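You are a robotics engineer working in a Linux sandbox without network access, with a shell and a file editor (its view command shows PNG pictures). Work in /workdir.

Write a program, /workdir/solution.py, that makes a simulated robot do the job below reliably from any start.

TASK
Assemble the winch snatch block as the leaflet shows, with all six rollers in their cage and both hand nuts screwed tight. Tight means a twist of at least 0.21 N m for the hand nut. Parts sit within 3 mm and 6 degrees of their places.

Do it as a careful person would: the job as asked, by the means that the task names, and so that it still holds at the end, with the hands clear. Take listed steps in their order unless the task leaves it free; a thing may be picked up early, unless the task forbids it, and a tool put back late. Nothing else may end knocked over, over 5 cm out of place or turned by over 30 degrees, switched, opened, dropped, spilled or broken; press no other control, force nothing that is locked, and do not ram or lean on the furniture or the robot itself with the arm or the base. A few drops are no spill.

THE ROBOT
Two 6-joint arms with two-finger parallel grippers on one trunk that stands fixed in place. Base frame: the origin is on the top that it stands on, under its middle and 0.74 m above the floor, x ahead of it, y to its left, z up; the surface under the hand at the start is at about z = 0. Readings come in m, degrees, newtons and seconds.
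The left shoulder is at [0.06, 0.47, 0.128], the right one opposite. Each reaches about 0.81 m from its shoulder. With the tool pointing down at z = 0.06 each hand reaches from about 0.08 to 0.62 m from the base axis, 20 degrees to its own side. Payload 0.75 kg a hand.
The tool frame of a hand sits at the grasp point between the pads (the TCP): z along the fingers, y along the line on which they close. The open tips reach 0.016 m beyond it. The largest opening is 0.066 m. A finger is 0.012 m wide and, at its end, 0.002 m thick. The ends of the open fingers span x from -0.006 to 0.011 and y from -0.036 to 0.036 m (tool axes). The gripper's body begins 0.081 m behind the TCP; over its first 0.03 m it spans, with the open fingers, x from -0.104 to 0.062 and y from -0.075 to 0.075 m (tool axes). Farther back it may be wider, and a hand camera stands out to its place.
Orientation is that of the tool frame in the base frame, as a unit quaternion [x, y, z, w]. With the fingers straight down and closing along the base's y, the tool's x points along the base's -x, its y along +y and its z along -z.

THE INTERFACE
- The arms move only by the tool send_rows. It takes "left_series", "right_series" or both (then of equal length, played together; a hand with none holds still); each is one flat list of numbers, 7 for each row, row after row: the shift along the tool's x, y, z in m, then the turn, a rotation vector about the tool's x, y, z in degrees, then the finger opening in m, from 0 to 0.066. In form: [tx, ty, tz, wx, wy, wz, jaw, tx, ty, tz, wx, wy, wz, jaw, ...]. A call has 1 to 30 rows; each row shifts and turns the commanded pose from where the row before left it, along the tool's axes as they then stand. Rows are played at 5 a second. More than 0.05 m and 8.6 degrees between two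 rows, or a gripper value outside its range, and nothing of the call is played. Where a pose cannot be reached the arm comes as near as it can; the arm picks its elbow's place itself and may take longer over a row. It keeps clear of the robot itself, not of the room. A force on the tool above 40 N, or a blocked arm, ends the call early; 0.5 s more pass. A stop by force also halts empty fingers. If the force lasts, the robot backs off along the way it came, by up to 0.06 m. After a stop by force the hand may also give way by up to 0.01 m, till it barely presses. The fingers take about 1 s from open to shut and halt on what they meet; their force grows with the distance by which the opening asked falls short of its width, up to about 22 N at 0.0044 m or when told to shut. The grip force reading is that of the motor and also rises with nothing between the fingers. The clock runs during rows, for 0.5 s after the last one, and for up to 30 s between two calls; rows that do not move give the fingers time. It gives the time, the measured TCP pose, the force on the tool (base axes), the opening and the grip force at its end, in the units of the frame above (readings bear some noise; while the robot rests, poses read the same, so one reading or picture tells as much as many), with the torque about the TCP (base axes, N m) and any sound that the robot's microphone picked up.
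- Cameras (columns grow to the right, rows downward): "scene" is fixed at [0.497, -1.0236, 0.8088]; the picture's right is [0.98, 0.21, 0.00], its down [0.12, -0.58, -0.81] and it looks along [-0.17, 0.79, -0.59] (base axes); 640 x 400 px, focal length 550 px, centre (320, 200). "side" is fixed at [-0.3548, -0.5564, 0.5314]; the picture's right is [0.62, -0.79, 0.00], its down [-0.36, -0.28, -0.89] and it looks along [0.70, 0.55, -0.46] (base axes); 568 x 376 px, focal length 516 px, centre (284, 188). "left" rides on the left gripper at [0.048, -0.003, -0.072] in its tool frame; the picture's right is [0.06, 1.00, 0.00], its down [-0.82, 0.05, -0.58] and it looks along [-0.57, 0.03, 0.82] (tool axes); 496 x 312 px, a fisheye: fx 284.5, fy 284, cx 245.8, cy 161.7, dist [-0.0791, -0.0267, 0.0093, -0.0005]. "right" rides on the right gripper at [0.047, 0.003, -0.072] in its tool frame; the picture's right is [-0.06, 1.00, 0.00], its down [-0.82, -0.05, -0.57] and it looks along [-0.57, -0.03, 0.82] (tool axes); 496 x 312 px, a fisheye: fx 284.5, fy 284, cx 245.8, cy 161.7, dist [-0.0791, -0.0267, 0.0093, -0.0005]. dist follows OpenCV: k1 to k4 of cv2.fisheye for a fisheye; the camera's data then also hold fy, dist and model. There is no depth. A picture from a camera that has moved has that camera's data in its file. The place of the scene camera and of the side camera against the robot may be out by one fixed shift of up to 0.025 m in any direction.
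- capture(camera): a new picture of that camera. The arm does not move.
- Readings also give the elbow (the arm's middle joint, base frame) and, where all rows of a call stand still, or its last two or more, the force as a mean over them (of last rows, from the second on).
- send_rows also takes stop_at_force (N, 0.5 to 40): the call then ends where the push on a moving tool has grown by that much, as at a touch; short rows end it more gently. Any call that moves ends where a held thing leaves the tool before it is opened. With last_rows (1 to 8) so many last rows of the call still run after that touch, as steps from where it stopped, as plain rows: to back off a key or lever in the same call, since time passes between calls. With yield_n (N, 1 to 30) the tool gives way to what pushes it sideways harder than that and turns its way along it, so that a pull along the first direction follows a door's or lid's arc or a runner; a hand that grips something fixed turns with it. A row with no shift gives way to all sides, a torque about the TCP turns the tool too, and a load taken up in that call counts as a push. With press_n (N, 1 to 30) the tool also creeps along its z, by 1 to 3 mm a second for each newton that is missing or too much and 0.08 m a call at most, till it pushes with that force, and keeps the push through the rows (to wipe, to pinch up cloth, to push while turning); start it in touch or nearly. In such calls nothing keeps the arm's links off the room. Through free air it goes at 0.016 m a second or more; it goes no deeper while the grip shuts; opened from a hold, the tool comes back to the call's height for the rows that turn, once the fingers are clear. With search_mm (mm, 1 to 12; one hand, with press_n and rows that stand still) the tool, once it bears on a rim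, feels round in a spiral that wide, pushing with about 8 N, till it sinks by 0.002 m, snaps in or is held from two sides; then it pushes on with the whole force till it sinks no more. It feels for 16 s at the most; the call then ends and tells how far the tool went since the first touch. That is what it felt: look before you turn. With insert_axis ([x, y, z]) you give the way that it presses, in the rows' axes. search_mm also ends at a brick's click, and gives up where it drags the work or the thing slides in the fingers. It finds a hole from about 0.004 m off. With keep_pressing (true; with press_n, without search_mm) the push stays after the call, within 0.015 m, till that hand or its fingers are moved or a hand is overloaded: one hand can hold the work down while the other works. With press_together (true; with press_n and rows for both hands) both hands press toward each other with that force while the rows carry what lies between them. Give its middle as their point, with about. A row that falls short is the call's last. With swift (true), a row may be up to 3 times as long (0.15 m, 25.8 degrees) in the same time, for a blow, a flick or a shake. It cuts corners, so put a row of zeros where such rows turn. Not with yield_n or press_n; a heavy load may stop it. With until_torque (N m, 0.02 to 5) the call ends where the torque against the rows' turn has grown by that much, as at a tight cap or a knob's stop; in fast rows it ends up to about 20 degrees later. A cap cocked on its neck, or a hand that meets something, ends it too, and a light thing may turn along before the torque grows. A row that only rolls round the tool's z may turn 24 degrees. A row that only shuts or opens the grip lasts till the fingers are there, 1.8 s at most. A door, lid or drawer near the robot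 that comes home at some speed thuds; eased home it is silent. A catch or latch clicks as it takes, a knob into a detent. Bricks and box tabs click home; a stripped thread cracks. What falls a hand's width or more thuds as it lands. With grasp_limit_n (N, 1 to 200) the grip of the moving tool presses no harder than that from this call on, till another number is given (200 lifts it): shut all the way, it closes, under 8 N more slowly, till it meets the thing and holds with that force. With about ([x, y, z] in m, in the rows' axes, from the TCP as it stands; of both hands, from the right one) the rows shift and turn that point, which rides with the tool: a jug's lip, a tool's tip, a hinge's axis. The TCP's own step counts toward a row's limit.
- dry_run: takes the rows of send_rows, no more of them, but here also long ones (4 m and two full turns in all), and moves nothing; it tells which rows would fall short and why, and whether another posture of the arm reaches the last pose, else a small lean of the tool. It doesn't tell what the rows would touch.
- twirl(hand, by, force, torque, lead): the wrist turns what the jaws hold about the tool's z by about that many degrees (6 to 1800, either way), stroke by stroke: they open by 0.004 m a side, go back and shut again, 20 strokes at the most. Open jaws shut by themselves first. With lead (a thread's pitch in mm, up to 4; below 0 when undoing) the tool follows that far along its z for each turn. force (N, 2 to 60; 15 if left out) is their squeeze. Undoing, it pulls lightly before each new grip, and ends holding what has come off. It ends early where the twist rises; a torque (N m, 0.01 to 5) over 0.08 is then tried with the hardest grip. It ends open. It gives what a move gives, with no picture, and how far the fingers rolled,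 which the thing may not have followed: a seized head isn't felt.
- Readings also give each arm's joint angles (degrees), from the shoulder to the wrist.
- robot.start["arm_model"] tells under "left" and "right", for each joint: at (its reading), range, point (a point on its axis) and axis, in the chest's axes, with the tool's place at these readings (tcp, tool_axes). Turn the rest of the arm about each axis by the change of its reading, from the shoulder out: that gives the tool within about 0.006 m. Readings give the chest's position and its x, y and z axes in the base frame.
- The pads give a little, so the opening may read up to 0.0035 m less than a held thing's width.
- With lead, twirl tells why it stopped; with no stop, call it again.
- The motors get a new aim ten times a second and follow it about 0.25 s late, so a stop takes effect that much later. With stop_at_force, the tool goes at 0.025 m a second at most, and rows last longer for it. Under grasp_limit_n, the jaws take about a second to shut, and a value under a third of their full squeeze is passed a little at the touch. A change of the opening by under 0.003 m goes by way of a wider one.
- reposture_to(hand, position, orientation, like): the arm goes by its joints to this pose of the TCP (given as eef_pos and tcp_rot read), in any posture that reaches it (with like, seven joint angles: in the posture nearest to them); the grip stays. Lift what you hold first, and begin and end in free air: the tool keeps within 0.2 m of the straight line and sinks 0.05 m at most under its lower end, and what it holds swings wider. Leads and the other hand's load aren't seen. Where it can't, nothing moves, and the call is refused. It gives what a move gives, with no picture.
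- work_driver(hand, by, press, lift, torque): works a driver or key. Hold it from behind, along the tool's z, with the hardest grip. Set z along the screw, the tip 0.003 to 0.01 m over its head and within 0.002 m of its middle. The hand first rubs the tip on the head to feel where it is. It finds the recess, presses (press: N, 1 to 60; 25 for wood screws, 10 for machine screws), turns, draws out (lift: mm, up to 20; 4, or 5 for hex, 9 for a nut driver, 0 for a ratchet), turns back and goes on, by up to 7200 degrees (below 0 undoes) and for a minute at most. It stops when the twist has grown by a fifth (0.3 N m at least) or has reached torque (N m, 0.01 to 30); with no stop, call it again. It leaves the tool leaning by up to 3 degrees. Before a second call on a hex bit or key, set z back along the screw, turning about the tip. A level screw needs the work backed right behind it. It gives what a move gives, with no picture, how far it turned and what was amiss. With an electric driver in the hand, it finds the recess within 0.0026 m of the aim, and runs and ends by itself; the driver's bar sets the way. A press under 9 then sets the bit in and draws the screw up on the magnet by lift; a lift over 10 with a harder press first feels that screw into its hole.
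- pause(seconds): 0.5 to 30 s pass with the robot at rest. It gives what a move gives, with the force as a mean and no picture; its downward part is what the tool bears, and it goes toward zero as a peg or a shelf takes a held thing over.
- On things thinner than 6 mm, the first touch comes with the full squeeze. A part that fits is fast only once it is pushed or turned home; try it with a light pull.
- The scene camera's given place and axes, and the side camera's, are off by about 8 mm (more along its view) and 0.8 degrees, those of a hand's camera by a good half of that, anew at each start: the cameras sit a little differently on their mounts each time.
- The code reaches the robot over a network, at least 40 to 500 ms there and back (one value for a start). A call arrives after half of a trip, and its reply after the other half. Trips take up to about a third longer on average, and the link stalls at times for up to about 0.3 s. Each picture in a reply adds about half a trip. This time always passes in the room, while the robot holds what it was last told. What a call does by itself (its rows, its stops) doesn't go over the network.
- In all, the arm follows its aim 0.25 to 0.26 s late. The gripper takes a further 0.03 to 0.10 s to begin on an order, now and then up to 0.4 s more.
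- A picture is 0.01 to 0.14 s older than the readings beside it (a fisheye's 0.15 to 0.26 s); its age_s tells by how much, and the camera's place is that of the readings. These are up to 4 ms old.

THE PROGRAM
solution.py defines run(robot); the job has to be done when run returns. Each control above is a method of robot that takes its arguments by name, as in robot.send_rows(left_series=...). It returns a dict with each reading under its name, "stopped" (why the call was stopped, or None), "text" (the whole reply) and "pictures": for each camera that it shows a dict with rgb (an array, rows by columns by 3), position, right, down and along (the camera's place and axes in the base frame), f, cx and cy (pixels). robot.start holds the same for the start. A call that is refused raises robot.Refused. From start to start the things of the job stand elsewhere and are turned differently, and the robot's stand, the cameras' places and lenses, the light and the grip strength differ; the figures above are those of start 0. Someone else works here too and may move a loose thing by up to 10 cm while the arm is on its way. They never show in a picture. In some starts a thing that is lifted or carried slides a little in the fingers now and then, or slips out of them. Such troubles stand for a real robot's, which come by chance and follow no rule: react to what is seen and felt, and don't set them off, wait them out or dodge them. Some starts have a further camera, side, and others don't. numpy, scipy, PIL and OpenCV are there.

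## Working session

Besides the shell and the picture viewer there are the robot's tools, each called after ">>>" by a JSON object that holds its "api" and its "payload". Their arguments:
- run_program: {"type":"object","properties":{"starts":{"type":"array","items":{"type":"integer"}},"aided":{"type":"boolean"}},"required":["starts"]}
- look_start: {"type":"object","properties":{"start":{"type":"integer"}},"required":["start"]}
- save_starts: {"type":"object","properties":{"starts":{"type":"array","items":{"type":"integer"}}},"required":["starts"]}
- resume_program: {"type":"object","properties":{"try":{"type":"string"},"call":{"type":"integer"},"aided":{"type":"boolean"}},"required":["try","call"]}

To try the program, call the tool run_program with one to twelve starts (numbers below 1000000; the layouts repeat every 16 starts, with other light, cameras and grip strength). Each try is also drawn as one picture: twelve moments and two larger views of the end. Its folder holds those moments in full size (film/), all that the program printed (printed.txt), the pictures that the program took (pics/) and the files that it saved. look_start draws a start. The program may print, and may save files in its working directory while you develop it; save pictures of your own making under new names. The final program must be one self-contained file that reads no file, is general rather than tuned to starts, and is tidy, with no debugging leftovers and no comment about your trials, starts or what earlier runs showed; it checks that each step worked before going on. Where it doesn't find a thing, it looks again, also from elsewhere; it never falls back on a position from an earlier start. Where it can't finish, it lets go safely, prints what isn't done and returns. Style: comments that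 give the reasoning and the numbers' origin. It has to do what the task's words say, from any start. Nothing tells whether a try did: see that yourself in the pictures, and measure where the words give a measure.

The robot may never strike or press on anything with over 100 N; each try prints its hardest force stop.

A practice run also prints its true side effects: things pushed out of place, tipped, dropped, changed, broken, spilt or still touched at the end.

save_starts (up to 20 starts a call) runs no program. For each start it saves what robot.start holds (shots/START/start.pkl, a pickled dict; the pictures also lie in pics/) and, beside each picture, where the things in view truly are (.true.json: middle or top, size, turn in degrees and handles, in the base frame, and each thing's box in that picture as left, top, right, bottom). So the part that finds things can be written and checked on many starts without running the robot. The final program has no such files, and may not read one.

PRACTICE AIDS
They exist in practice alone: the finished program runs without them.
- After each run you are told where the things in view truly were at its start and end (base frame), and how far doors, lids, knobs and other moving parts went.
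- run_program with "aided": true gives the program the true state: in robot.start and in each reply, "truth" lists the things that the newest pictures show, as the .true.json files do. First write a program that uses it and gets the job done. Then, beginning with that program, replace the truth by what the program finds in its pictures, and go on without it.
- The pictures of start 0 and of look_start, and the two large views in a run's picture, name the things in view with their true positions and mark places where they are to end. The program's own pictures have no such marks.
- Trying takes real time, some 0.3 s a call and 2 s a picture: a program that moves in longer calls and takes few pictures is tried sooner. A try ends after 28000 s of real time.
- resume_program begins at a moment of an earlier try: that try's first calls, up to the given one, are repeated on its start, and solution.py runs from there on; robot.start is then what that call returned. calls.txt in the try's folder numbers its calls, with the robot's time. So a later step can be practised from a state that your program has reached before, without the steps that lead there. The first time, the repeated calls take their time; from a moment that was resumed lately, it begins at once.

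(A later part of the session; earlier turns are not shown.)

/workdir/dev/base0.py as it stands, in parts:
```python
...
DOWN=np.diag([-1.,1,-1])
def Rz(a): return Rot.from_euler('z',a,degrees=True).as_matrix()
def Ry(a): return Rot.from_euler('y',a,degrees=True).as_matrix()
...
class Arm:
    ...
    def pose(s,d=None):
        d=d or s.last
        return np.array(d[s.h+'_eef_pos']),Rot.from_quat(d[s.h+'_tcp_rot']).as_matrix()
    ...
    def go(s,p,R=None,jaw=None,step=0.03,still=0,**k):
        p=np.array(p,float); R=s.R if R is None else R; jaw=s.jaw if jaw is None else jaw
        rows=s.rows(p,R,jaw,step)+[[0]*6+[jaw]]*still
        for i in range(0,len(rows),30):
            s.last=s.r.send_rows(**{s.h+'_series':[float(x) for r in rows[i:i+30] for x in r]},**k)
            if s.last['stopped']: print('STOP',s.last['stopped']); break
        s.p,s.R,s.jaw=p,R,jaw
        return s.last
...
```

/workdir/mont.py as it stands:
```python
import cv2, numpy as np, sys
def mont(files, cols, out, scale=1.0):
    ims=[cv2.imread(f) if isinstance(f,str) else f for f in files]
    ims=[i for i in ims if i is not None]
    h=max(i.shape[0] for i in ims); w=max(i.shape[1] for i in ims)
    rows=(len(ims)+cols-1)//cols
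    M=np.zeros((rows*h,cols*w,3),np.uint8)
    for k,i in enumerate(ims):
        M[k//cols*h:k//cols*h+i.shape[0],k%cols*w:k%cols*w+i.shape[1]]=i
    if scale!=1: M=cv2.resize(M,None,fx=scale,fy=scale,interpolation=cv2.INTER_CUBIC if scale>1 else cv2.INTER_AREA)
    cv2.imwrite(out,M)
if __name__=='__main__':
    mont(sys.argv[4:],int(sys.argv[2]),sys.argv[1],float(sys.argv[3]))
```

View /workdir/v/a.png

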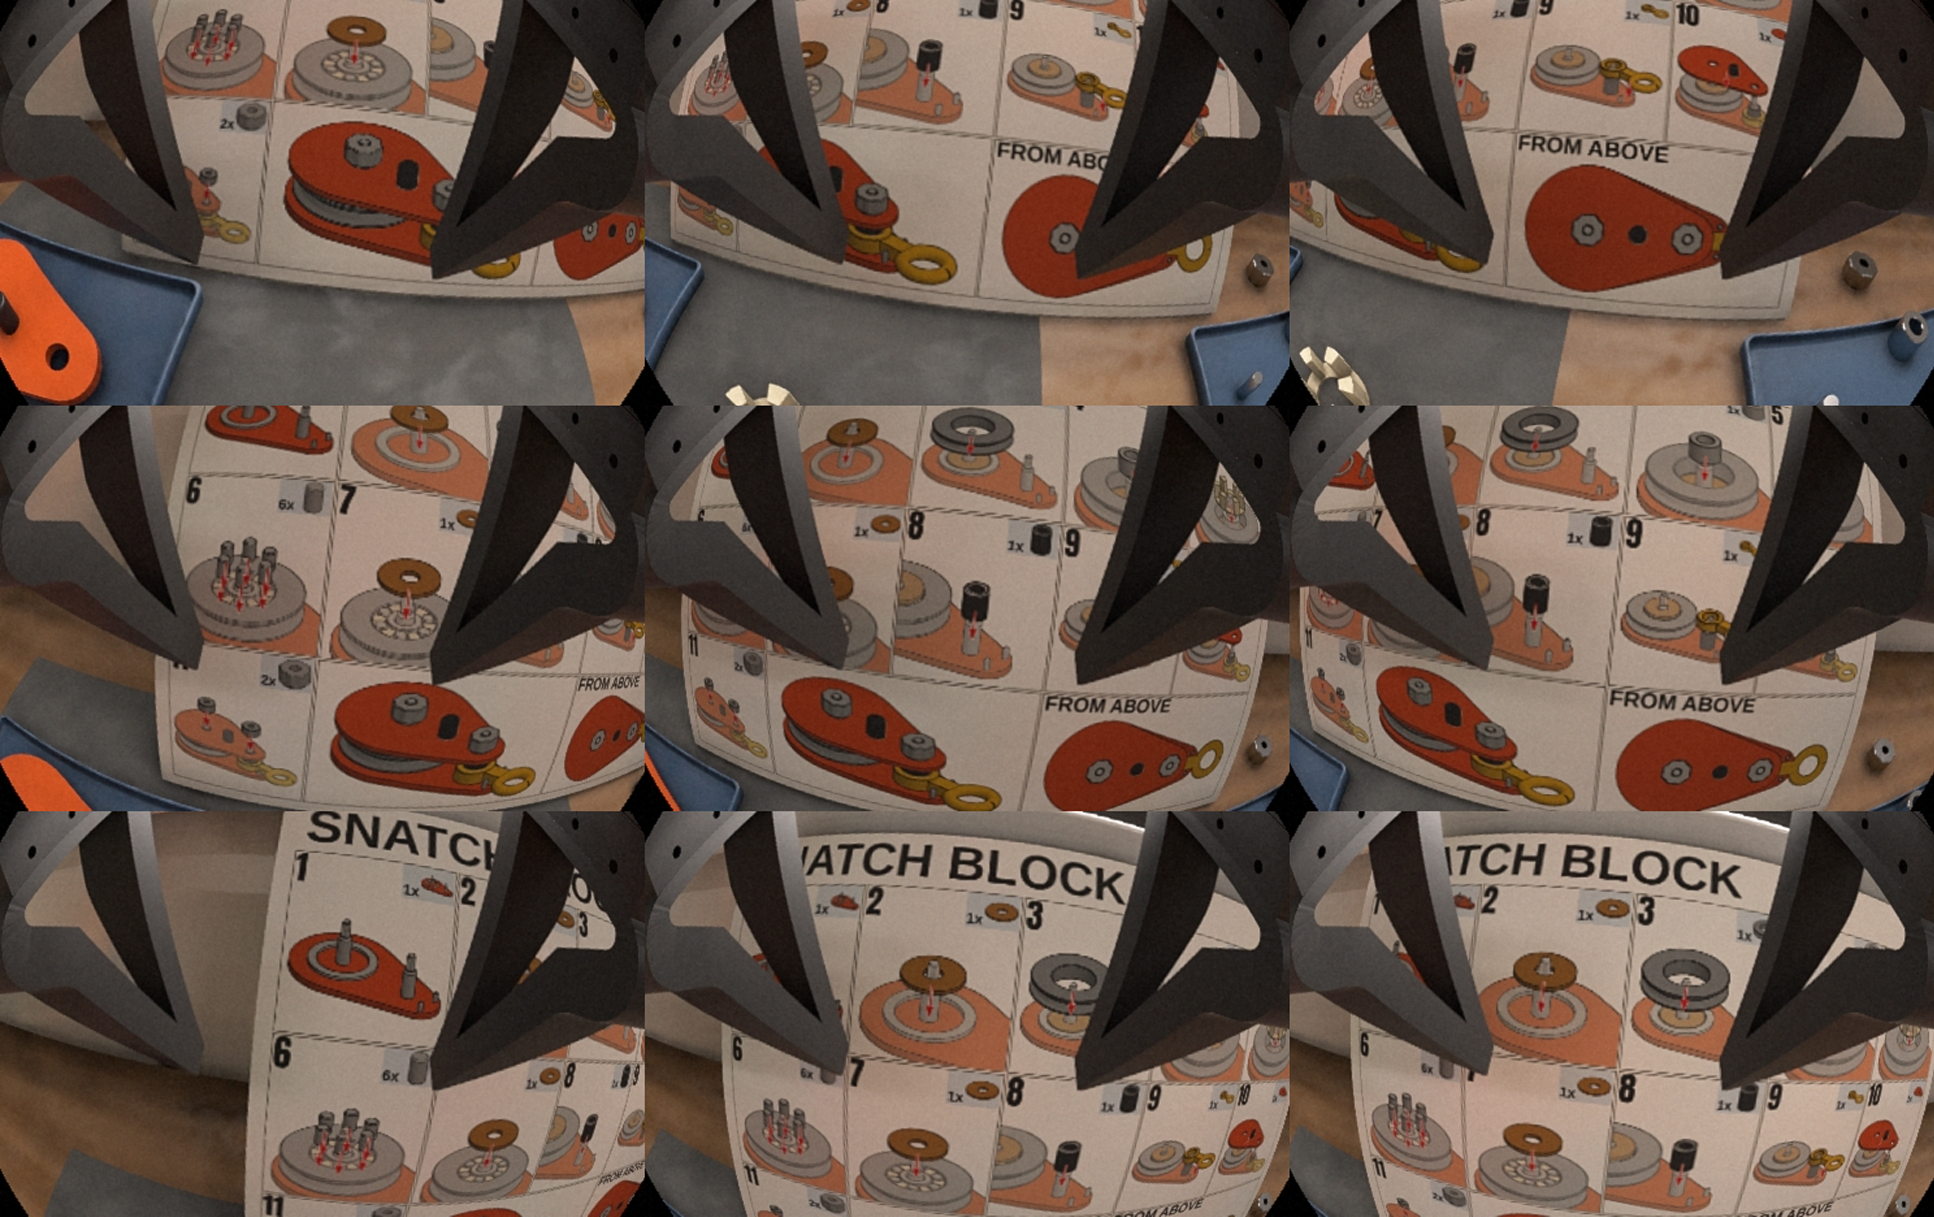

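```bash
cd /workdir
python3 -c "import torch" ; python3 -c "import sklearn"; python3 -c "import numba"; python3 -c "import matplotlib; print('mpl')"; which gcc g++ cc clang; lscpu | grep -E "Model name|Flags" | cut -c1-200; lscpu | grep -o -E "avx[0-9a-z_]*" | sort -u | tr '\n' ' '; pip list 2>/dev/null
python3 - <<'E'
import pickle, numpy as np
from scipy.spatial.transform import Rotation as Rot
np.set_printoptions(precision=4,suppress=True,linewidth=200)
for s in (0,1,10):
  d=pickle.load(open(f'shots/{s}/start.pkl','rb'))
  for h in ('left','right'):
    m=d['arm_model'][h]
    P=np.array(m['point']);A=np.array(m['axis']);t=np.array(m['tcp']);T=np.array(m['tool_axes']).T
    for j in (6,5,4,3,1,0):
        R=Rot.from_rotvec(-np.radians(m['at'][j])*A[j]/np.linalg.norm(A[j])).as_matrix()
        for k in range(j+1,7): P[k]=P[j]+R@(P[k]-P[j]);A[k]=R@A[k]
        t=P[j]+R@(t-P[j]);T=R@T
    print(s,h,P[[3,4,5,6]].ravel(),t); 
    if s==0: print(A.ravel(),T.ravel())
E
```

```text
0 left [0.1195 0.47   0.3001 0.1195 0.47   0.5    0.1194 0.47   0.6    0.1194 0.47   0.7048] [0.1192 0.47   0.7998]
[ 0.      0.     -1.      0.      1.      0.      0.      0.      0.      0.      1.      0.      0.0002 -0.0001 -1.     -0.0001  1.      0.      0.0002  0.     -1.    ] [ 1.      0.0008 -0.001  -0.0008  1.     -0.      0.001   0.      1.    ]
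0 right [ 0.1196 -0.47    0.3     0.1195 -0.47    0.5     0.1195 -0.4699  0.6     0.1195 -0.47    0.7048] [ 0.1194 -0.47    0.7998]
[ 0.      0.      1.     -0.      1.      0.      0.      0.      0.     -0.      1.     -0.      0.     -0.      1.     -0.0001  1.     -0.0001 -0.0001  0.0002  1.    ] [ 1.     -0.001  -0.0009  0.001   1.      0.0002  0.0009 -0.0001  1.    ]
1 left [0.1195 0.47   0.3001 0.1195 0.47   0.5001 0.1194 0.47   0.6002 0.1195 0.47   0.705 ] [0.1194 0.47   0.8   ]
1 right [ 0.1195 -0.47    0.3     0.1195 -0.47    0.5     0.1195 -0.47    0.6001  0.1195 -0.47    0.7048] [ 0.1195 -0.47    0.7998]
10 left [0.1196 0.47   0.3001 0.1196 0.47   0.5    0.1196 0.47   0.6    0.1195 0.47   0.7048] [0.1195 0.47   0.7998]
10 right [ 0.1196 -0.47    0.3     0.1197 -0.47    0.5     0.1197 -0.47    0.6     0.1196 -0.47    0.7047] [ 0.1196 -0.47    0.7997]Traceback (most recent call last):
  File "<string>", line 1, in <module>
    import torch
ModuleNotFoundError: No module named 'torch'
Traceback (most recent call last):
  File "<string>", line 1, in <module>
    import sklearn
ModuleNotFoundError: No module named 'sklearn'
Traceback (most recent call last):
  File "<string>", line 1, in <module>
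    import numba
ModuleNotFoundError: No module named 'numba'
Traceback (most recent call last):
  File "<string>", line 1, in <module>
    import matplotlib; print('mpl')
    ^^^^^^^^^^^^^^^^^
ModuleNotFoundError: No module named 'matplotlib'
which: no gcc in (/usr/local/sbin:/usr/local/bin:/usr/sbin:/usr/bin:/sbin:/bin)
which: no g++ in (/usr/local/sbin:/usr/local/bin:/usr/sbin:/usr/bin:/sbin:/bin)
which: no cc in (/usr/local/sbin:/usr/local/bin:/usr/sbin:/usr/bin:/sbin:/bin)
which: no clang in (/usr/local/sbin:/usr/local/bin:/usr/sbin:/usr/bin:/sbin:/bin)
bash: lscpu: command not found
bash: lscpu: command not found
```

>>> {"api": "run_program", "payload": {"starts": [0,3]}}

```text
start 0: the program ran to its end; ended at 254 s after 188 calls; force stops 0; side effects: none; picture: runs/003_start0/film.png
truly, at the start (base frame, m): lower cheek middle [0.198, 0.082, 0.031], turned -149.0 degrees; thrust washer middle [0.333, -0.133, 0.014], turned -90.0 degrees; thrust washer middle [0.333, -0.211, 0.014], turned -90.0 degrees; inner race middle [0.492, -0.219, 0.015], turned 173.0 degrees; rope sheave middle [0.303, 0.397, 0.015], turned -90.0 degrees; roller cage middle [0.421, 0.131, 0.01], turned 149.0 degrees; steel roller middle [0.456, -0.124, 0.014], turned -21.0 degrees; steel roller middle [0.321, -0.062, 0.01], turned -143.0 degrees; steel roller middle [0.322, -0.307, 0.014], turned 67.0 degrees; steel roller middle [0.196, -0.268, 0.01], turned -83.0 degrees; steel roller middle [0.222, -0.065, 0.01], turned -144.0 degrees; steel roller middle [0.299, -0.36, 0.01], turned -139.0 degrees; spacer bush middle [0.134, -0.269, 0.015], turned -171.0 degrees; anchor eye middle [0.12, -0.16, 0.008], turned -143.0 degrees; upper cheek middle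 [0.437, 0.354, 0.024], turned -90.0 degrees; hand nut middle [0.57, -0.202, 0.009], turned 167.0 degrees
truly, at the end (base frame, m): lower cheek middle [0.198, 0.082, 0.031], turned -149.0 degrees; thrust washer middle [0.333, -0.133, 0.014], turned -90.0 degrees; thrust washer middle [0.333, -0.211, 0.014], turned -90.0 degrees; inner race middle [0.492, -0.219, 0.015], turned 173.0 degrees; rope sheave middle [0.303, 0.397, 0.015], turned -90.0 degrees; roller cage middle [0.421, 0.131, 0.01], turned 149.0 degrees; steel roller middle [0.456, -0.124, 0.014], turned -21.0 degrees; steel roller middle [0.321, -0.062, 0.01], turned -143.0 degrees; steel roller middle [0.322, -0.307, 0.014], turned 67.0 degrees; steel roller middle [0.196, -0.268, 0.01], turned -83.0 degrees; steel roller middle [0.222, -0.065, 0.01], turned -144.0 degrees; steel roller middle [0.299, -0.36, 0.01], turned -139.0 degrees; spacer bush middle [0.134, -0.269, 0.015], turned -171.0 degrees; anchor eye middle [0.12, -0.16, 0.008], turned -143.0 degrees; upper cheek middle [0.437, 0.354, 0.024], turned -90.0 degrees; hand nut middle [0.57, -0.202, 0.009], turned 167.0 degrees

start 3: the program ran to its end; ended at 258 s after 188 calls; force stops 0; side effects: none; picture: runs/003_start3/film.png
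truly, at the start (base frame, m): lower cheek middle [0.335, 0.09, 0.031], turned -91.0 degrees; thrust washer middle [0.333, -0.133, 0.014], turned -90.0 degrees; thrust washer middle [0.333, -0.211, 0.014], turned -90.0 degrees; inner race middle [0.478, -0.018, 0.011], turned -174.0 degrees; rope sheave middle [0.297, 0.342, 0.015], turned -89.0 degrees; roller cage middle [0.213, 0.106, 0.01], turned -101.0 degrees; steel roller middle [0.445, 0.106, 0.01], turned 69.0 degrees; steel roller middle [0.462, -0.311, 0.014], turned -32.0 degrees; steel roller middle [0.224, -0.013, 0.01], turned 63.0 degrees; steel roller middle [0.33, -0.286, 0.014], turned 121.0 degrees; steel roller middle [0.324, -0.315, 0.014], turned -41.0 degrees; steel roller middle [0.192, -0.092, 0.01], turned -38.0 degrees; spacer bush middle [0.467, -0.1, 0.019], turned -101.0 degrees; anchor eye middle [0.457, -0.191, 0.012], turned -136.0 degrees; upper cheek middle [0.429, 0.366, 0.024], turned -89.0 degrees; hand nut middle [0.471, 0.061, 0.009], turned 110.0 degrees
truly, at the end (base frame, m): lower cheek middle [0.335, 0.09, 0.031], turned -91.0 degrees; thrust washer middle [0.333, -0.133, 0.014], turned -90.0 degrees; thrust washer middle [0.333, -0.211, 0.014], turned -90.0 degrees; inner race middle [0.478, -0.018, 0.011], turned -174.0 degrees; rope sheave middle [0.297, 0.342, 0.015], turned -89.0 degrees; roller cage middle [0.213, 0.106, 0.01], turned -101.0 degrees; steel roller middle [0.445, 0.106, 0.01], turned 69.0 degrees; steel roller middle [0.462, -0.311, 0.014], turned -32.0 degrees; steel roller middle [0.224, -0.013, 0.01], turned 63.0 degrees; steel roller middle [0.33, -0.286, 0.014], turned 121.0 degrees; steel roller middle [0.324, -0.315, 0.014], turned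 -41.0 degrees; steel roller middle [0.192, -0.092, 0.01], turned -38.0 degrees; spacer bush middle [0.467, -0.1, 0.019], turned -101.0 degrees; anchor eye middle [0.457, -0.191, 0.012], turned -136.0 degrees; upper cheek middle [0.429, 0.366, 0.024], turned -89.0 degrees; hand nut middle [0.471, 0.061, 0.009], turned 110.0 degrees
```

```bash
cd /workdir; ls runs
```

```text
002_start0
003_start0
003_start3
```

```bash
cd /workdir; ls -la --time-style=full-iso runs/003_start*/{solution.py,log.pkl,fric.pkl,film.png} | cut -c30-; cat runs/003_start0/printed.txt | head; python3 - <<'E'
import sys; sys.path.insert(0,'dev')
from base0 import *
np.set_printoptions(precision=2,suppress=True,linewidth=200)
F=pickle.load(open('runs/003_start0/fric.pkl','rb'))
q00=F[0][0]
for q,d in F:
    qm=qread('left',d); p,R=fk('left',qm)
    print(np.degrees(q-q00)[0].round(2),np.degrees(qm-q),(p-d['left_eef_pos'])*1000,d['left_wrist_force'])
from mont import mont
import cv2
L=pickle.load(open('runs/003_start0/log.pkl','rb'))
mont([l[4]['rgb'][:,:,::-1] for l in L[0:72:6]],4,'v/a.png')
E
```

```text
1571 1970-01-01 00:00:00.000000000 +0000 runs/003_start0/film.png
4098 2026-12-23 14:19:22.153360266 +0000 runs/003_start0/fric.pkl
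5165 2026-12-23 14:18:56.593357211 +0000 runs/003_start0/log.pkl
4166 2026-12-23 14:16:17.107064938 +0000 runs/003_start0/solution.py
3139 1970-01-01 00:00:00.000000000 +0000 runs/003_start3/film.png
3914 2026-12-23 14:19:20.697356128 +0000 runs/003_start3/fric.pkl
4785 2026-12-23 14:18:55.209357273 +0000 runs/003_start3/log.pkl
4166 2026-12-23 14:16:15.490684051 +0000 runs/003_start3/solution.py
0.0 [ 0.13 -0.99  0.24 -0.4   0.45 -0.27] [-0.3  -0.09 -0.46] [-5.5, 8.2, -1.4]
0.25 [-0.02 -0.74 -0.21 -0.45  0.6  -0.02] [ 0.23  0.54 -0.4 ] [-5.9, 9.1, -2.4]
0.5 [-0.17 -0.79 -0.06 -0.1   0.35 -0.17] [ 0.05  0.08 -0.02] [-5.8, 8.2, -2.0]
0.75 [-0.12 -0.84  0.09 -0.05  0.2  -0.22] [ 0.2   0.21 -0.44] [-6.2, 7.6, -1.5]
1.0 [-0.07 -0.99  0.24 -0.2   0.05 -0.07] [-0.44 -0.1   0.11] [-6.8, 9.6, -2.6]
1.25 [-0.12 -0.94  0.19 -0.25 -0.1  -0.22] [-0.21 -0.22 -0.16] [-6.8, 9.0, -3.2]
1.5 [-0.07 -1.09  0.44 -0.3  -0.25 -0.07] [-0.53  0.26  0.09] [-6.6, 9.0, -1.7]
1.75 [-0.02 -0.84  0.19 -0.25 -0.1  -0.12] [ 0.44  0.21 -0.19] [-7.5, 10.0, -3.0]
2.0 [ 0.13 -0.99  0.34 -0.4  -0.35 -0.07] [ 0.2  -0.07  0.35] [-6.7, 8.2, -2.2]
1.75 [ 0.28 -0.54 -0.11 -0.05  0.2   0.08] [-0.22  0.07 -0.45] [-7.1, 9.5, -2.4]
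1.5 [ 0.33 -0.29 -0.46  0.    0.45  0.23] [ 0.22  0.01 -0.27] [-5.0, 7.3, -2.9]
1.25 [ 0.18 -0.04 -0.51  0.25  0.2   0.18] [-0.04 -0.27 -0.41] [2.9, -5.5, 2.4]
1.0 [ 0.33  0.21 -0.56  0.1   0.35  0.33] [ 0.07  0.29 -0.36] [5.3, -5.6, 2.8]
0.75 [ 0.28  0.46 -0.81  0.35  0.6   0.28] [ 0.06  0.17 -0.46] [5.2, -6.0, 1.6]
0.5 [ 0.43  0.71 -0.66  0.    0.55  0.53] [ 0.06  0.46 -0.53] [5.2, -7.4, 0.5]
0.25 [ 0.38  0.86 -0.71  0.15  0.7   0.48] [-0.07  0.36  0.13] [7.5, -9.3, 0.7]
0.0 [ 0.33  1.11 -0.86  0.1   0.65  0.03] [-0.03  0.13  0.2 ] [8.0, -11.3, 0.7]
-0.25 [ 0.38  1.26 -0.81  0.05  0.7   0.18] [-0.16  0.11 -0.15] [7.8, -9.8, -0.4]
-0.5 [ 0.33  1.41 -0.96  0.1   0.85  0.23] [-0.14  0.18 -0.48] [7.8, -10.9, 0.7]
-0.75 [ 0.38  1.06 -0.61 -0.05  0.4   0.38] [-0.06 -0.3   0.39] [8.0, -11.5, 0.8]
-1.0 [ 0.33  1.31 -0.76  0.1   0.65  0.33] [ 0.04  0.39 -0.21] [6.4, -8.6, 0.6]
-1.25 [ 0.18  1.56 -1.01  0.25  0.9   0.28] [-0.17  0.09 -0.11] [6.5, -9.0, -1.5]
-1.5 [ 0.33  1.31 -0.66  0.1   0.45  0.43] [ 0.24  0.28 -0.59] [7.3, -10.3, 0.6]
-1.75 [ 0.28  1.36 -0.81  0.15  0.7  -0.02] [-0.35  0.13 -0.34] [7.0, -11.6, 1.6]
-2.0 [ 0.23  1.41 -1.06  0.3   0.85  0.03] [0.16 0.08 0.11] [8.4, -11.7, 1.5]
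-1.75 [-0.02  1.06 -0.61 -0.25  0.5  -0.12] [-0.71  0.26 -0.02] [4.7, -9.1, 0.1]
-1.5 [ 0.03  0.81 -0.36 -0.3   0.25 -0.17] [-0.55  0.18  0.06] [4.3, -6.4, -0.5]
-1.25 [-0.02  0.56 -0.21 -0.15  0.3  -0.32] [0.11 0.28 0.22] [-3.7, 3.9, -4.3]
-1.0 [-0.17  0.31  0.04 -0.1   0.15 -0.07] [-0.26  0.51 -0.4 ] [-4.0, 4.8, -3.3]
-0.75 [-0.02  0.06  0.19 -0.25 -0.1   0.08] [-0.01  0.3  -0.29] [-1.5, 1.5, -1.4]
-0.5 [-0.17 -0.19 -0.06 -0.1   0.15 -0.07] [-0.31 -0.06 -0.26] [-6.0, 6.8, -3.0]
-0.25 [-0.02 -0.44  0.09 -0.25  0.1  -0.02] [ 0.24  0.07 -0.05] [-5.0, 8.0, -4.3]
0.0 [ 0.13 -0.59 -0.26 -0.4   0.35  0.13] [ 0.27 -0.14 -0.05] [-6.4, 10.2, -2.6]
0.25 [ 0.08 -0.64 -0.21 -0.15  0.3   0.08] [-0.19 -0.07 -0.17] [-6.6, 10.6, -3.3]
0.5 [ 0.03 -0.79 -0.06 -0.2   0.05 -0.07] [-0.18  0.27  0.08] [-5.5, 7.5, -0.9]
0.75 [-0.02 -0.74 -0.01 -0.25 -0.1  -0.22] [-0.19  0.2  -0.  ] [-7.3, 9.9, -2.4]
0.75 [ 0.08 -0.64 -0.21 -0.25 -0.1  -0.22] [-0.04  0.07 -0.35] [-3.9, 5.6, -0.7]
0.75 [ 0.08 -0.54 -0.31 -0.25 -0.   -0.22] [-0.47  0.07 -0.51] [-3.1, 4.4, -0.2]
0.75 [ 0.08 -0.44 -0.41 -0.15 -0.   -0.22] [-0.33  0.07 -0.37] [-2.5, 2.7, -0.2]
```

View /workdir/v/a.png

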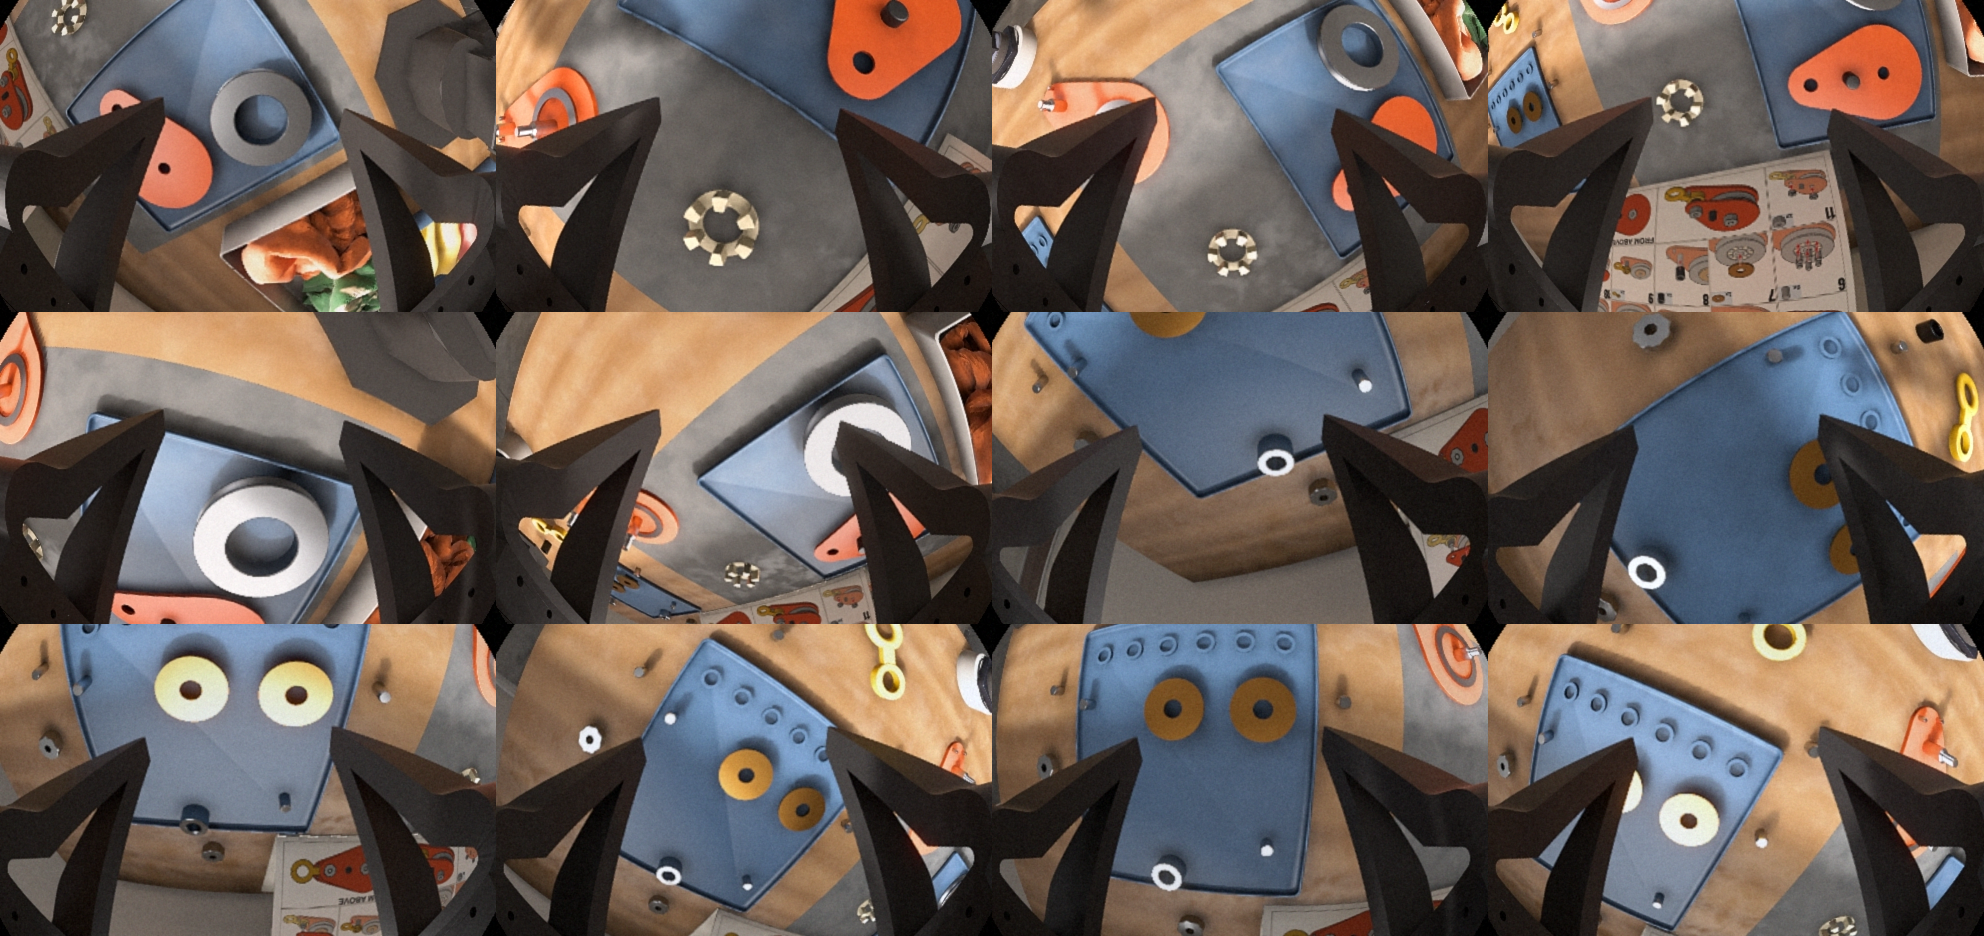

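```bash
cd /workdir; cat dev/base0.py > solution.py; cat >> solution.py <<'E'
def run(robot):
    L=Arm(robot,'left'); R=Arm(robot,'right')
    rng=np.random.default_rng(1)
    T=robot.start['truth']
    L.go([.33,.45,.25]);R.go([.33,-.45,.25])
    log=[]; done=[]
    for A,sg in ((L,1),(R,-1)):
        for j in (.066,.05,.03,.012,0):
            d=A.go(A.p,jaw=j,still=4); log.append((A.h,A.p,A.R,d,robot.capture(camera=A.h)['pictures'][A.h],dict(name='fingers')))
        A.jaw=.066
        for t in T:
            c=np.array(t['centre']); top=t['foot_top_z'][1]
            if c[1]*sg<0 or done.count(t['name'])>(2 if 'steel' in t['name'] else 0): continue
            done.append(t['name'])
            az=np.degrees(np.arctan2(c[1]-.47*sg,c[0]-.06))
            big=t['size'][0]>.1
            for yaw,tilt,dist in ((0,0,.125),(-70,20,.125),(70,-15,.13),(140,10,.13))+(((30,20,.2),(-130,10,.19)) if big else ()):
                Rt=Rz(az+yaw)@Ry(tilt)@DOWN
                look=Rt@[-.39,0,.92]
                cam=np.array([c[0],c[1],top])-look*dist
                p=cam-Rt@[.048,0,-.072]
                q=ik(A.h,p,Rt)
                if q is None or q[4]>2.1 or abs(q[5])>2.9 or ik(A.h,p+[0,0,.06],Rt) is None or np.hypot(*p[:2])<.17: continue
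                A.go(A.p+[0,0,max(0,.11-A.p[2])],step=.049)
                A.go([p[0],p[1],max(.11,p[2])],Rt,step=.049)
                d=A.go(p,Rt,step=.03,still=2)
                if 'out of reach' in d['text'] or d['stopped']:
                    print(d['text']); A.p,A.R=A.pose()
                pic=robot.capture(camera=A.h)['pictures'][A.h]
                log.append((A.h,A.p,A.R,d,pic,t))
        A.go(A.p+[0,0,.08])
        A.go([.33,.45*sg,.25],DOWN)
    pickle.dump(log,open('log.pkl','wb'))
E
```

```text
(no output)
```

>>> {"api": "run_program", "payload": {"starts": [2,10,14], "aided": true}}

```text
start 2: the program ran to its end; ended at 436 s after 238 calls; force stops 0; side effects: none; picture: runs/004_start2/film.png
truly, at the start (base frame, m): lower cheek middle [0.301, 0.083, 0.031], turned -100.0 degrees; thrust washer middle [0.333, -0.133, 0.014], turned -90.0 degrees; thrust washer middle [0.333, -0.211, 0.014], turned -90.0 degrees; inner race middle [0.43, -0.034, 0.011], turned 90.0 degrees; rope sheave middle [0.291, 0.385, 0.015], turned -89.0 degrees; roller cage middle [0.451, 0.102, 0.01], turned 83.0 degrees; steel roller middle [0.574, -0.237, 0.01], turned -124.0 degrees; steel roller middle [0.485, -0.301, 0.014], turned -4.0 degrees; steel roller middle [0.197, -0.131, 0.01], turned 97.0 degrees; steel roller middle [0.181, 0.055, 0.01], turned 176.0 degrees; steel roller middle [0.228, -0.157, 0.01], turned -6.0 degrees; steel roller middle [0.326, -0.379, 0.01], turned 169.0 degrees; spacer bush middle [0.418, 0.177, 0.015], turned 161.0 degrees; anchor eye middle [0.469, -0.206, 0.012], turned -90.0 degrees; upper cheek middle [0.504, 0.371, 0.024], turned -1.0 degrees; hand nut middle [0.176, -0.276, 0.009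], turned -124.0 degrees
truly, at the end (base frame, m): lower cheek middle [0.301, 0.083, 0.031], turned -100.0 degrees; thrust washer middle [0.333, -0.133, 0.014], turned -90.0 degrees; thrust washer middle [0.333, -0.211, 0.014], turned -90.0 degrees; inner race middle [0.43, -0.034, 0.011], turned 90.0 degrees; rope sheave middle [0.291, 0.385, 0.015], turned -89.0 degrees; roller cage middle [0.451, 0.102, 0.01], turned 83.0 degrees; steel roller middle [0.574, -0.237, 0.01], turned -124.0 degrees; steel roller middle [0.485, -0.301, 0.014], turned -4.0 degrees; steel roller middle [0.197, -0.131, 0.01], turned 97.0 degrees; steel roller middle [0.181, 0.055, 0.01], turned 176.0 degrees; steel roller middle [0.228, -0.157, 0.01], turned -6.0 degrees; steel roller middle [0.326, -0.379, 0.01], turned 169.0 degrees; spacer bush middle [0.418, 0.177, 0.015], turned 161.0 degrees; anchor eye middle [0.469, -0.206, 0.012], turned -90.0 degrees; upper cheek middle [0.504, 0.371, 0.024], turned -1.0 degrees; hand nut middle [0.176, -0.276, 0.009], turned -124.0 degrees

start 10: the program ran to its end; ended at 304 s after 226 calls; force stops 0; side effects: none; picture: runs/004_start10/film.png
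truly, at the start (base frame, m): lower cheek middle [0.243, 0.083, 0.031], turned -107.0 degrees; thrust washer middle [0.333, -0.133, 0.014], turned -90.0 degrees; thrust washer middle [0.333, -0.211, 0.014], turned -90.0 degrees; inner race middle [0.122, -0.322, 0.011], turned 113.0 degrees; rope sheave middle [0.301, 0.407, 0.015], turned -92.0 degrees; roller cage middle [0.396, 0.126, 0.01], turned -49.0 degrees; steel roller middle [0.282, -0.078, 0.01], turned -117.0 degrees; steel roller middle [0.424, -0.058, 0.01], turned 135.0 degrees; steel roller middle [0.228, -0.099, 0.01], turned -23.0 degrees; steel roller middle [0.325, -0.346, 0.01], turned 153.0 degrees; steel roller middle [0.318, -0.39, 0.01], turned 78.0 degrees; steel roller middle [0.209, -0.163, 0.01], turned -174.0 degrees; spacer bush middle [0.453, -0.01, 0.015], turned 33.0 degrees; anchor eye middle [0.469, -0.206, 0.012], turned -90.0 degrees; upper cheek middle [0.433, 0.358, 0.024], turned -92.0 degrees; hand nut middle [0.162, -0.225, 0.009], turned -22.0 degrees
truly, at the end (base frame, m): lower cheek middle [0.243, 0.083, 0.031], turned -107.0 degrees; thrust washer middle [0.333, -0.133, 0.014], turned -90.0 degrees; thrust washer middle [0.333, -0.211, 0.014], turned -90.0 degrees; inner race middle [0.122, -0.322, 0.011], turned 113.0 degrees; rope sheave middle [0.301, 0.407, 0.015], turned -92.0 degrees; roller cage middle [0.396, 0.126, 0.01], turned -49.0 degrees; steel roller middle [0.282, -0.078, 0.01], turned -117.0 degrees; steel roller middle [0.424, -0.058, 0.01], turned 135.0 degrees; steel roller middle [0.228, -0.099, 0.01], turned -23.0 degrees; steel roller middle [0.325, -0.346, 0.01], turned 153.0 degrees; steel roller middle [0.318, -0.39, 0.01], turned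 78.0 degrees; steel roller middle [0.209, -0.163, 0.01], turned -174.0 degrees; spacer bush middle [0.453, -0.01, 0.015], turned 33.0 degrees; anchor eye middle [0.469, -0.206, 0.012], turned -90.0 degrees; upper cheek middle [0.433, 0.358, 0.024], turned -92.0 degrees; hand nut middle [0.162, -0.225, 0.009], turned -22.0 degrees
clock: 95.8
left_eef_pos: [0.0466, 0.103, 0.1297]
left_tcp_rot: [0.938, 0.34, 0.068, 0.023]
left_wrist_force: [1.1, 0.2, -5.3]
left_torque: [-0.23, -0.01, -0.06]
left_opening: 0.066
left_grip_force: 0.2
left_joint angles: [96.5, 4.9, 0.0, 103.4, -8.6, 72.9, -41.0]
left_elbow: [0.0499, 0.3851, 0.4219]
left hand out of reach, approached as far as the arm can: row 1 (row 1: the arm would meet the robot's body; short by 0.021 m and 0.0 degrees)
right_eef_pos: [0.3304, -0.449, 0.2495]
right_tcp_rot: [0.001, 1.0, 0.001, -0.004]
right_wrist_force: [1.2, -0.1, 0.6]
right_torque: [-0.01, -0.03, -0.02]
right_opening: 0.066
right_grip_force: 0.1
right_joint angles: [4.3, -16.3, 0.0, 103.1, 0.2, 93.6, 4.3]
right_elbow: [0.033, -0.4721, 0.4329]
left joints allow a turn about the tool's z of: [130.0, 0.0]
chest position: [0.0, -0.0, 0.128]
chest axes: [[1.0, 0.0, 0.0], [0.0, 1.0, 0.0], [0.0, 0.0, 1.0]]
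clock: 186.7
left_eef_pos: [0.331, 0.4519, 0.2445]
left_tcp_rot: [0.001, 1.0, -0.018, -0.011]
left_wrist_force: [1.5, -0.7, -0.2]
left_torque: [0.05, -0.03, 0.0]
left_opening: 0.066
left_grip_force: 0.1
left_joint angles: [2.2, -15.7, 0.0, 103.6, 2.1, 93.4, 2.3]
left_elbow: [0.0362, 0.471, 0.433]
right_eef_pos: [0.1356, -0.3302, 0.079]
right_tcp_rot: [0.924, -0.361, -0.113, -0.054]
right_wrist_force: [-0.2, 1.1, 5.8]
right_torque: [-0.15, 0.13, 0.06]
right_opening: 0.066
right_grip_force: 0.2
right_joint angles: [43.4, -33.3, 0.0, 150.9, 16.1, 63.3, -101.4]
right_elbow: [-0.024, -0.5491, 0.411]
right hand out of reach, approached as far as the arm can: row 2 (row 2: the arm would meet the robot's body; short by 0.008 m and 0.0 degrees)
right joints allow a turn about the tool's z of: [120.0, 0.0]
chest position: [0.0, -0.0, 0.128]
chest axes: [[1.0, 0.0, 0.0], [0.0, 1.0, 0.0], [0.0, 0.0, 1.0]]

start 14: the program ran to its end; ended at 384 s after 250 calls; force stops 0; side effects: none; picture: runs/004_start14/film.png
truly, at the start (base frame, m): lower cheek middle [0.318, 0.13, 0.031], turned 176.0 degrees; thrust washer middle [0.333, -0.133, 0.014], turned -90.0 degrees; thrust washer middle [0.333, -0.211, 0.014], turned -90.0 degrees; inner race middle [0.315, -0.067, 0.011], turned 173.0 degrees; rope sheave middle [0.302, 0.415, 0.015], turned -91.0 degrees; roller cage middle [0.266, 0.312, 0.014], turned -11.0 degrees; steel roller middle [0.315, -0.404, 0.01], turned -71.0 degrees; steel roller middle [0.098, -0.144, 0.01], turned 161.0 degrees; steel roller middle [0.188, -0.097, 0.01], turned -8.0 degrees; steel roller middle [0.217, -0.006, 0.01], turned -15.0 degrees; steel roller middle [0.465, -0.063, 0.006], turned -176.0 degrees; steel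 roller middle [0.444, -0.158, 0.014], turned -81.0 degrees; spacer bush middle [0.403, -0.199, 0.019], turned -87.0 degrees; anchor eye middle [0.463, -0.258, 0.012], turned 93.0 degrees; upper cheek middle [0.436, 0.371, 0.024], turned -91.0 degrees; hand nut middle [0.421, -0.419, 0.009], turned -164.0 degrees
truly, at the end (base frame, m): lower cheek middle [0.318, 0.13, 0.031], turned 176.0 degrees; thrust washer middle [0.333, -0.133, 0.014], turned -90.0 degrees; thrust washer middle [0.333, -0.211, 0.014], turned -90.0 degrees; inner race middle [0.315, -0.067, 0.011], turned 173.0 degrees; rope sheave middle [0.302, 0.415, 0.015], turned -91.0 degrees; roller cage middle [0.266, 0.312, 0.014], turned -11.0 degrees; steel roller middle [0.315, -0.404, 0.01], turned -71.0 degrees; steel roller middle [0.098, -0.144, 0.01], turned 161.0 degrees; steel roller middle [0.188, -0.097, 0.01], turned -8.0 degrees; steel roller middle [0.217, -0.006, 0.01], turned -15.0 degrees; steel roller middle [0.465, -0.063, 0.006], turned -176.0 degrees; steel roller middle [0.444, -0.158, 0.014], turned -81.0 degrees; spacer bush middle [0.403, -0.199, 0.019], turned -87.0 degrees; anchor eye middle [0.463, -0.258, 0.012], turned 93.0 degrees; upper cheek middle [0.436, 0.371, 0.024], turned -91.0 degrees; hand nut middle [0.421, -0.419, 0.009], turned -164.0 degrees
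clock: 242.9
left_eef_pos: [0.329, 0.4505, 0.2491]
left_tcp_rot: [0.003, 1.0, -0.012, -0.003]
left_wrist_force: [0.6, 0.5, 0.3]
left_torque: [-0.04, 0.0, 0.01]
left_opening: 0.066
left_grip_force: 0.0
left_joint angles: [3.1, -16.6, 0.0, 103.5, 1.4, 93.5, 2.8]
left_elbow: [0.032, 0.472, 0.4331]
right_eef_pos: [0.0703, -0.3225, 0.0873]
right_tcp_rot: [0.986, 0.004, 0.141, 0.09]
right_wrist_force: [-1.2, 9.5, -1.3]
right_torque: [0.24, 0.02, 0.14]
right_opening: 0.0657
right_grip_force: 0.1
right_joint angles: [104.0, -24.8, 0.0, 144.7, -13.7, 74.7, -71.2]
right_elbow: [0.0769, -0.5399, 0.4248]
right hand out of reach, approached as far as the arm can: row 1 (row 1: the arm would meet the robot's body; short by 0.023 m and 0.0 degrees)
right joints allow a turn about the tool's z of: [0.0, -100.0]
chest position: [0.0002, 0.0, 0.128]
chest axes: [[1.0, 0.0, 0.0], [0.0, 1.0, 0.0], [0.0, 0.0, 1.0]]
```

```bash
cd /workdir; python3 - <<'E'
import pickle,cv2,numpy as np
from mont import mont
for s in (2,10,14):
    L=pickle.load(open(f'runs/004_start{s}/log.pkl','rb'))
    print(s,[(i,l[0][0],l[5]['name'][-6:]) for i,l in enumerate(L) if i==0 or L[i-1][5]!=l[5]])
L=pickle.load(open(f'runs/004_start2/log.pkl','rb'))
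ims=[]
for i,l in enumerate(L):
    im=l[4]['rgb'][:,:,::-1].copy(); cv2.putText(im,str(i),(5,300),0,.7,(0,255,255),2); ims.append(im)
mont(ims[2:58:3],4,'v/a.png')
E
```

```text
2 [(0, 'l', 'ingers'), (5, 'l', ' cheek'), (11, 'l', 'sheave'), (17, 'l', 'r cage'), (21, 'l', 'roller'), (25, 'l', 'r bush'), (29, 'l', ' cheek'), (35, 'r', 'ingers'), (40, 'r', 'washer'), (44, 'r', 'r race'), (47, 'r', 'roller'), (50, 'r', 'roller'), (54, 'r', 'or eye'), (59, 'r', 'nd nut')]
10 [(0, 'l', 'ingers'), (5, 'l', ' cheek'), (11, 'l', 'sheave'), (17, 'l', 'r cage'), (21, 'l', ' cheek'), (27, 'r', 'ingers'), (32, 'r', 'washer'), (36, 'r', 'r race'), (40, 'r', 'roller'), (44, 'r', 'roller'), (47, 'r', 'roller'), (51, 'r', 'or eye'), (56, 'r', 'nd nut')]
14 [(0, 'l', 'ingers'), (5, 'l', ' cheek'), (11, 'l', 'sheave'), (17, 'l', 'r cage'), (21, 'l', ' cheek'), (27, 'r', 'ingers'), (32, 'r', 'washer'), (36, 'r', 'r race'), (40, 'r', 'roller'), (44, 'r', 'roller'), (48, 'r', 'roller'), (52, 'r', 'r bush'), (56, 'r', 'or eye'), (62, 'r', 'nd nut')]
```

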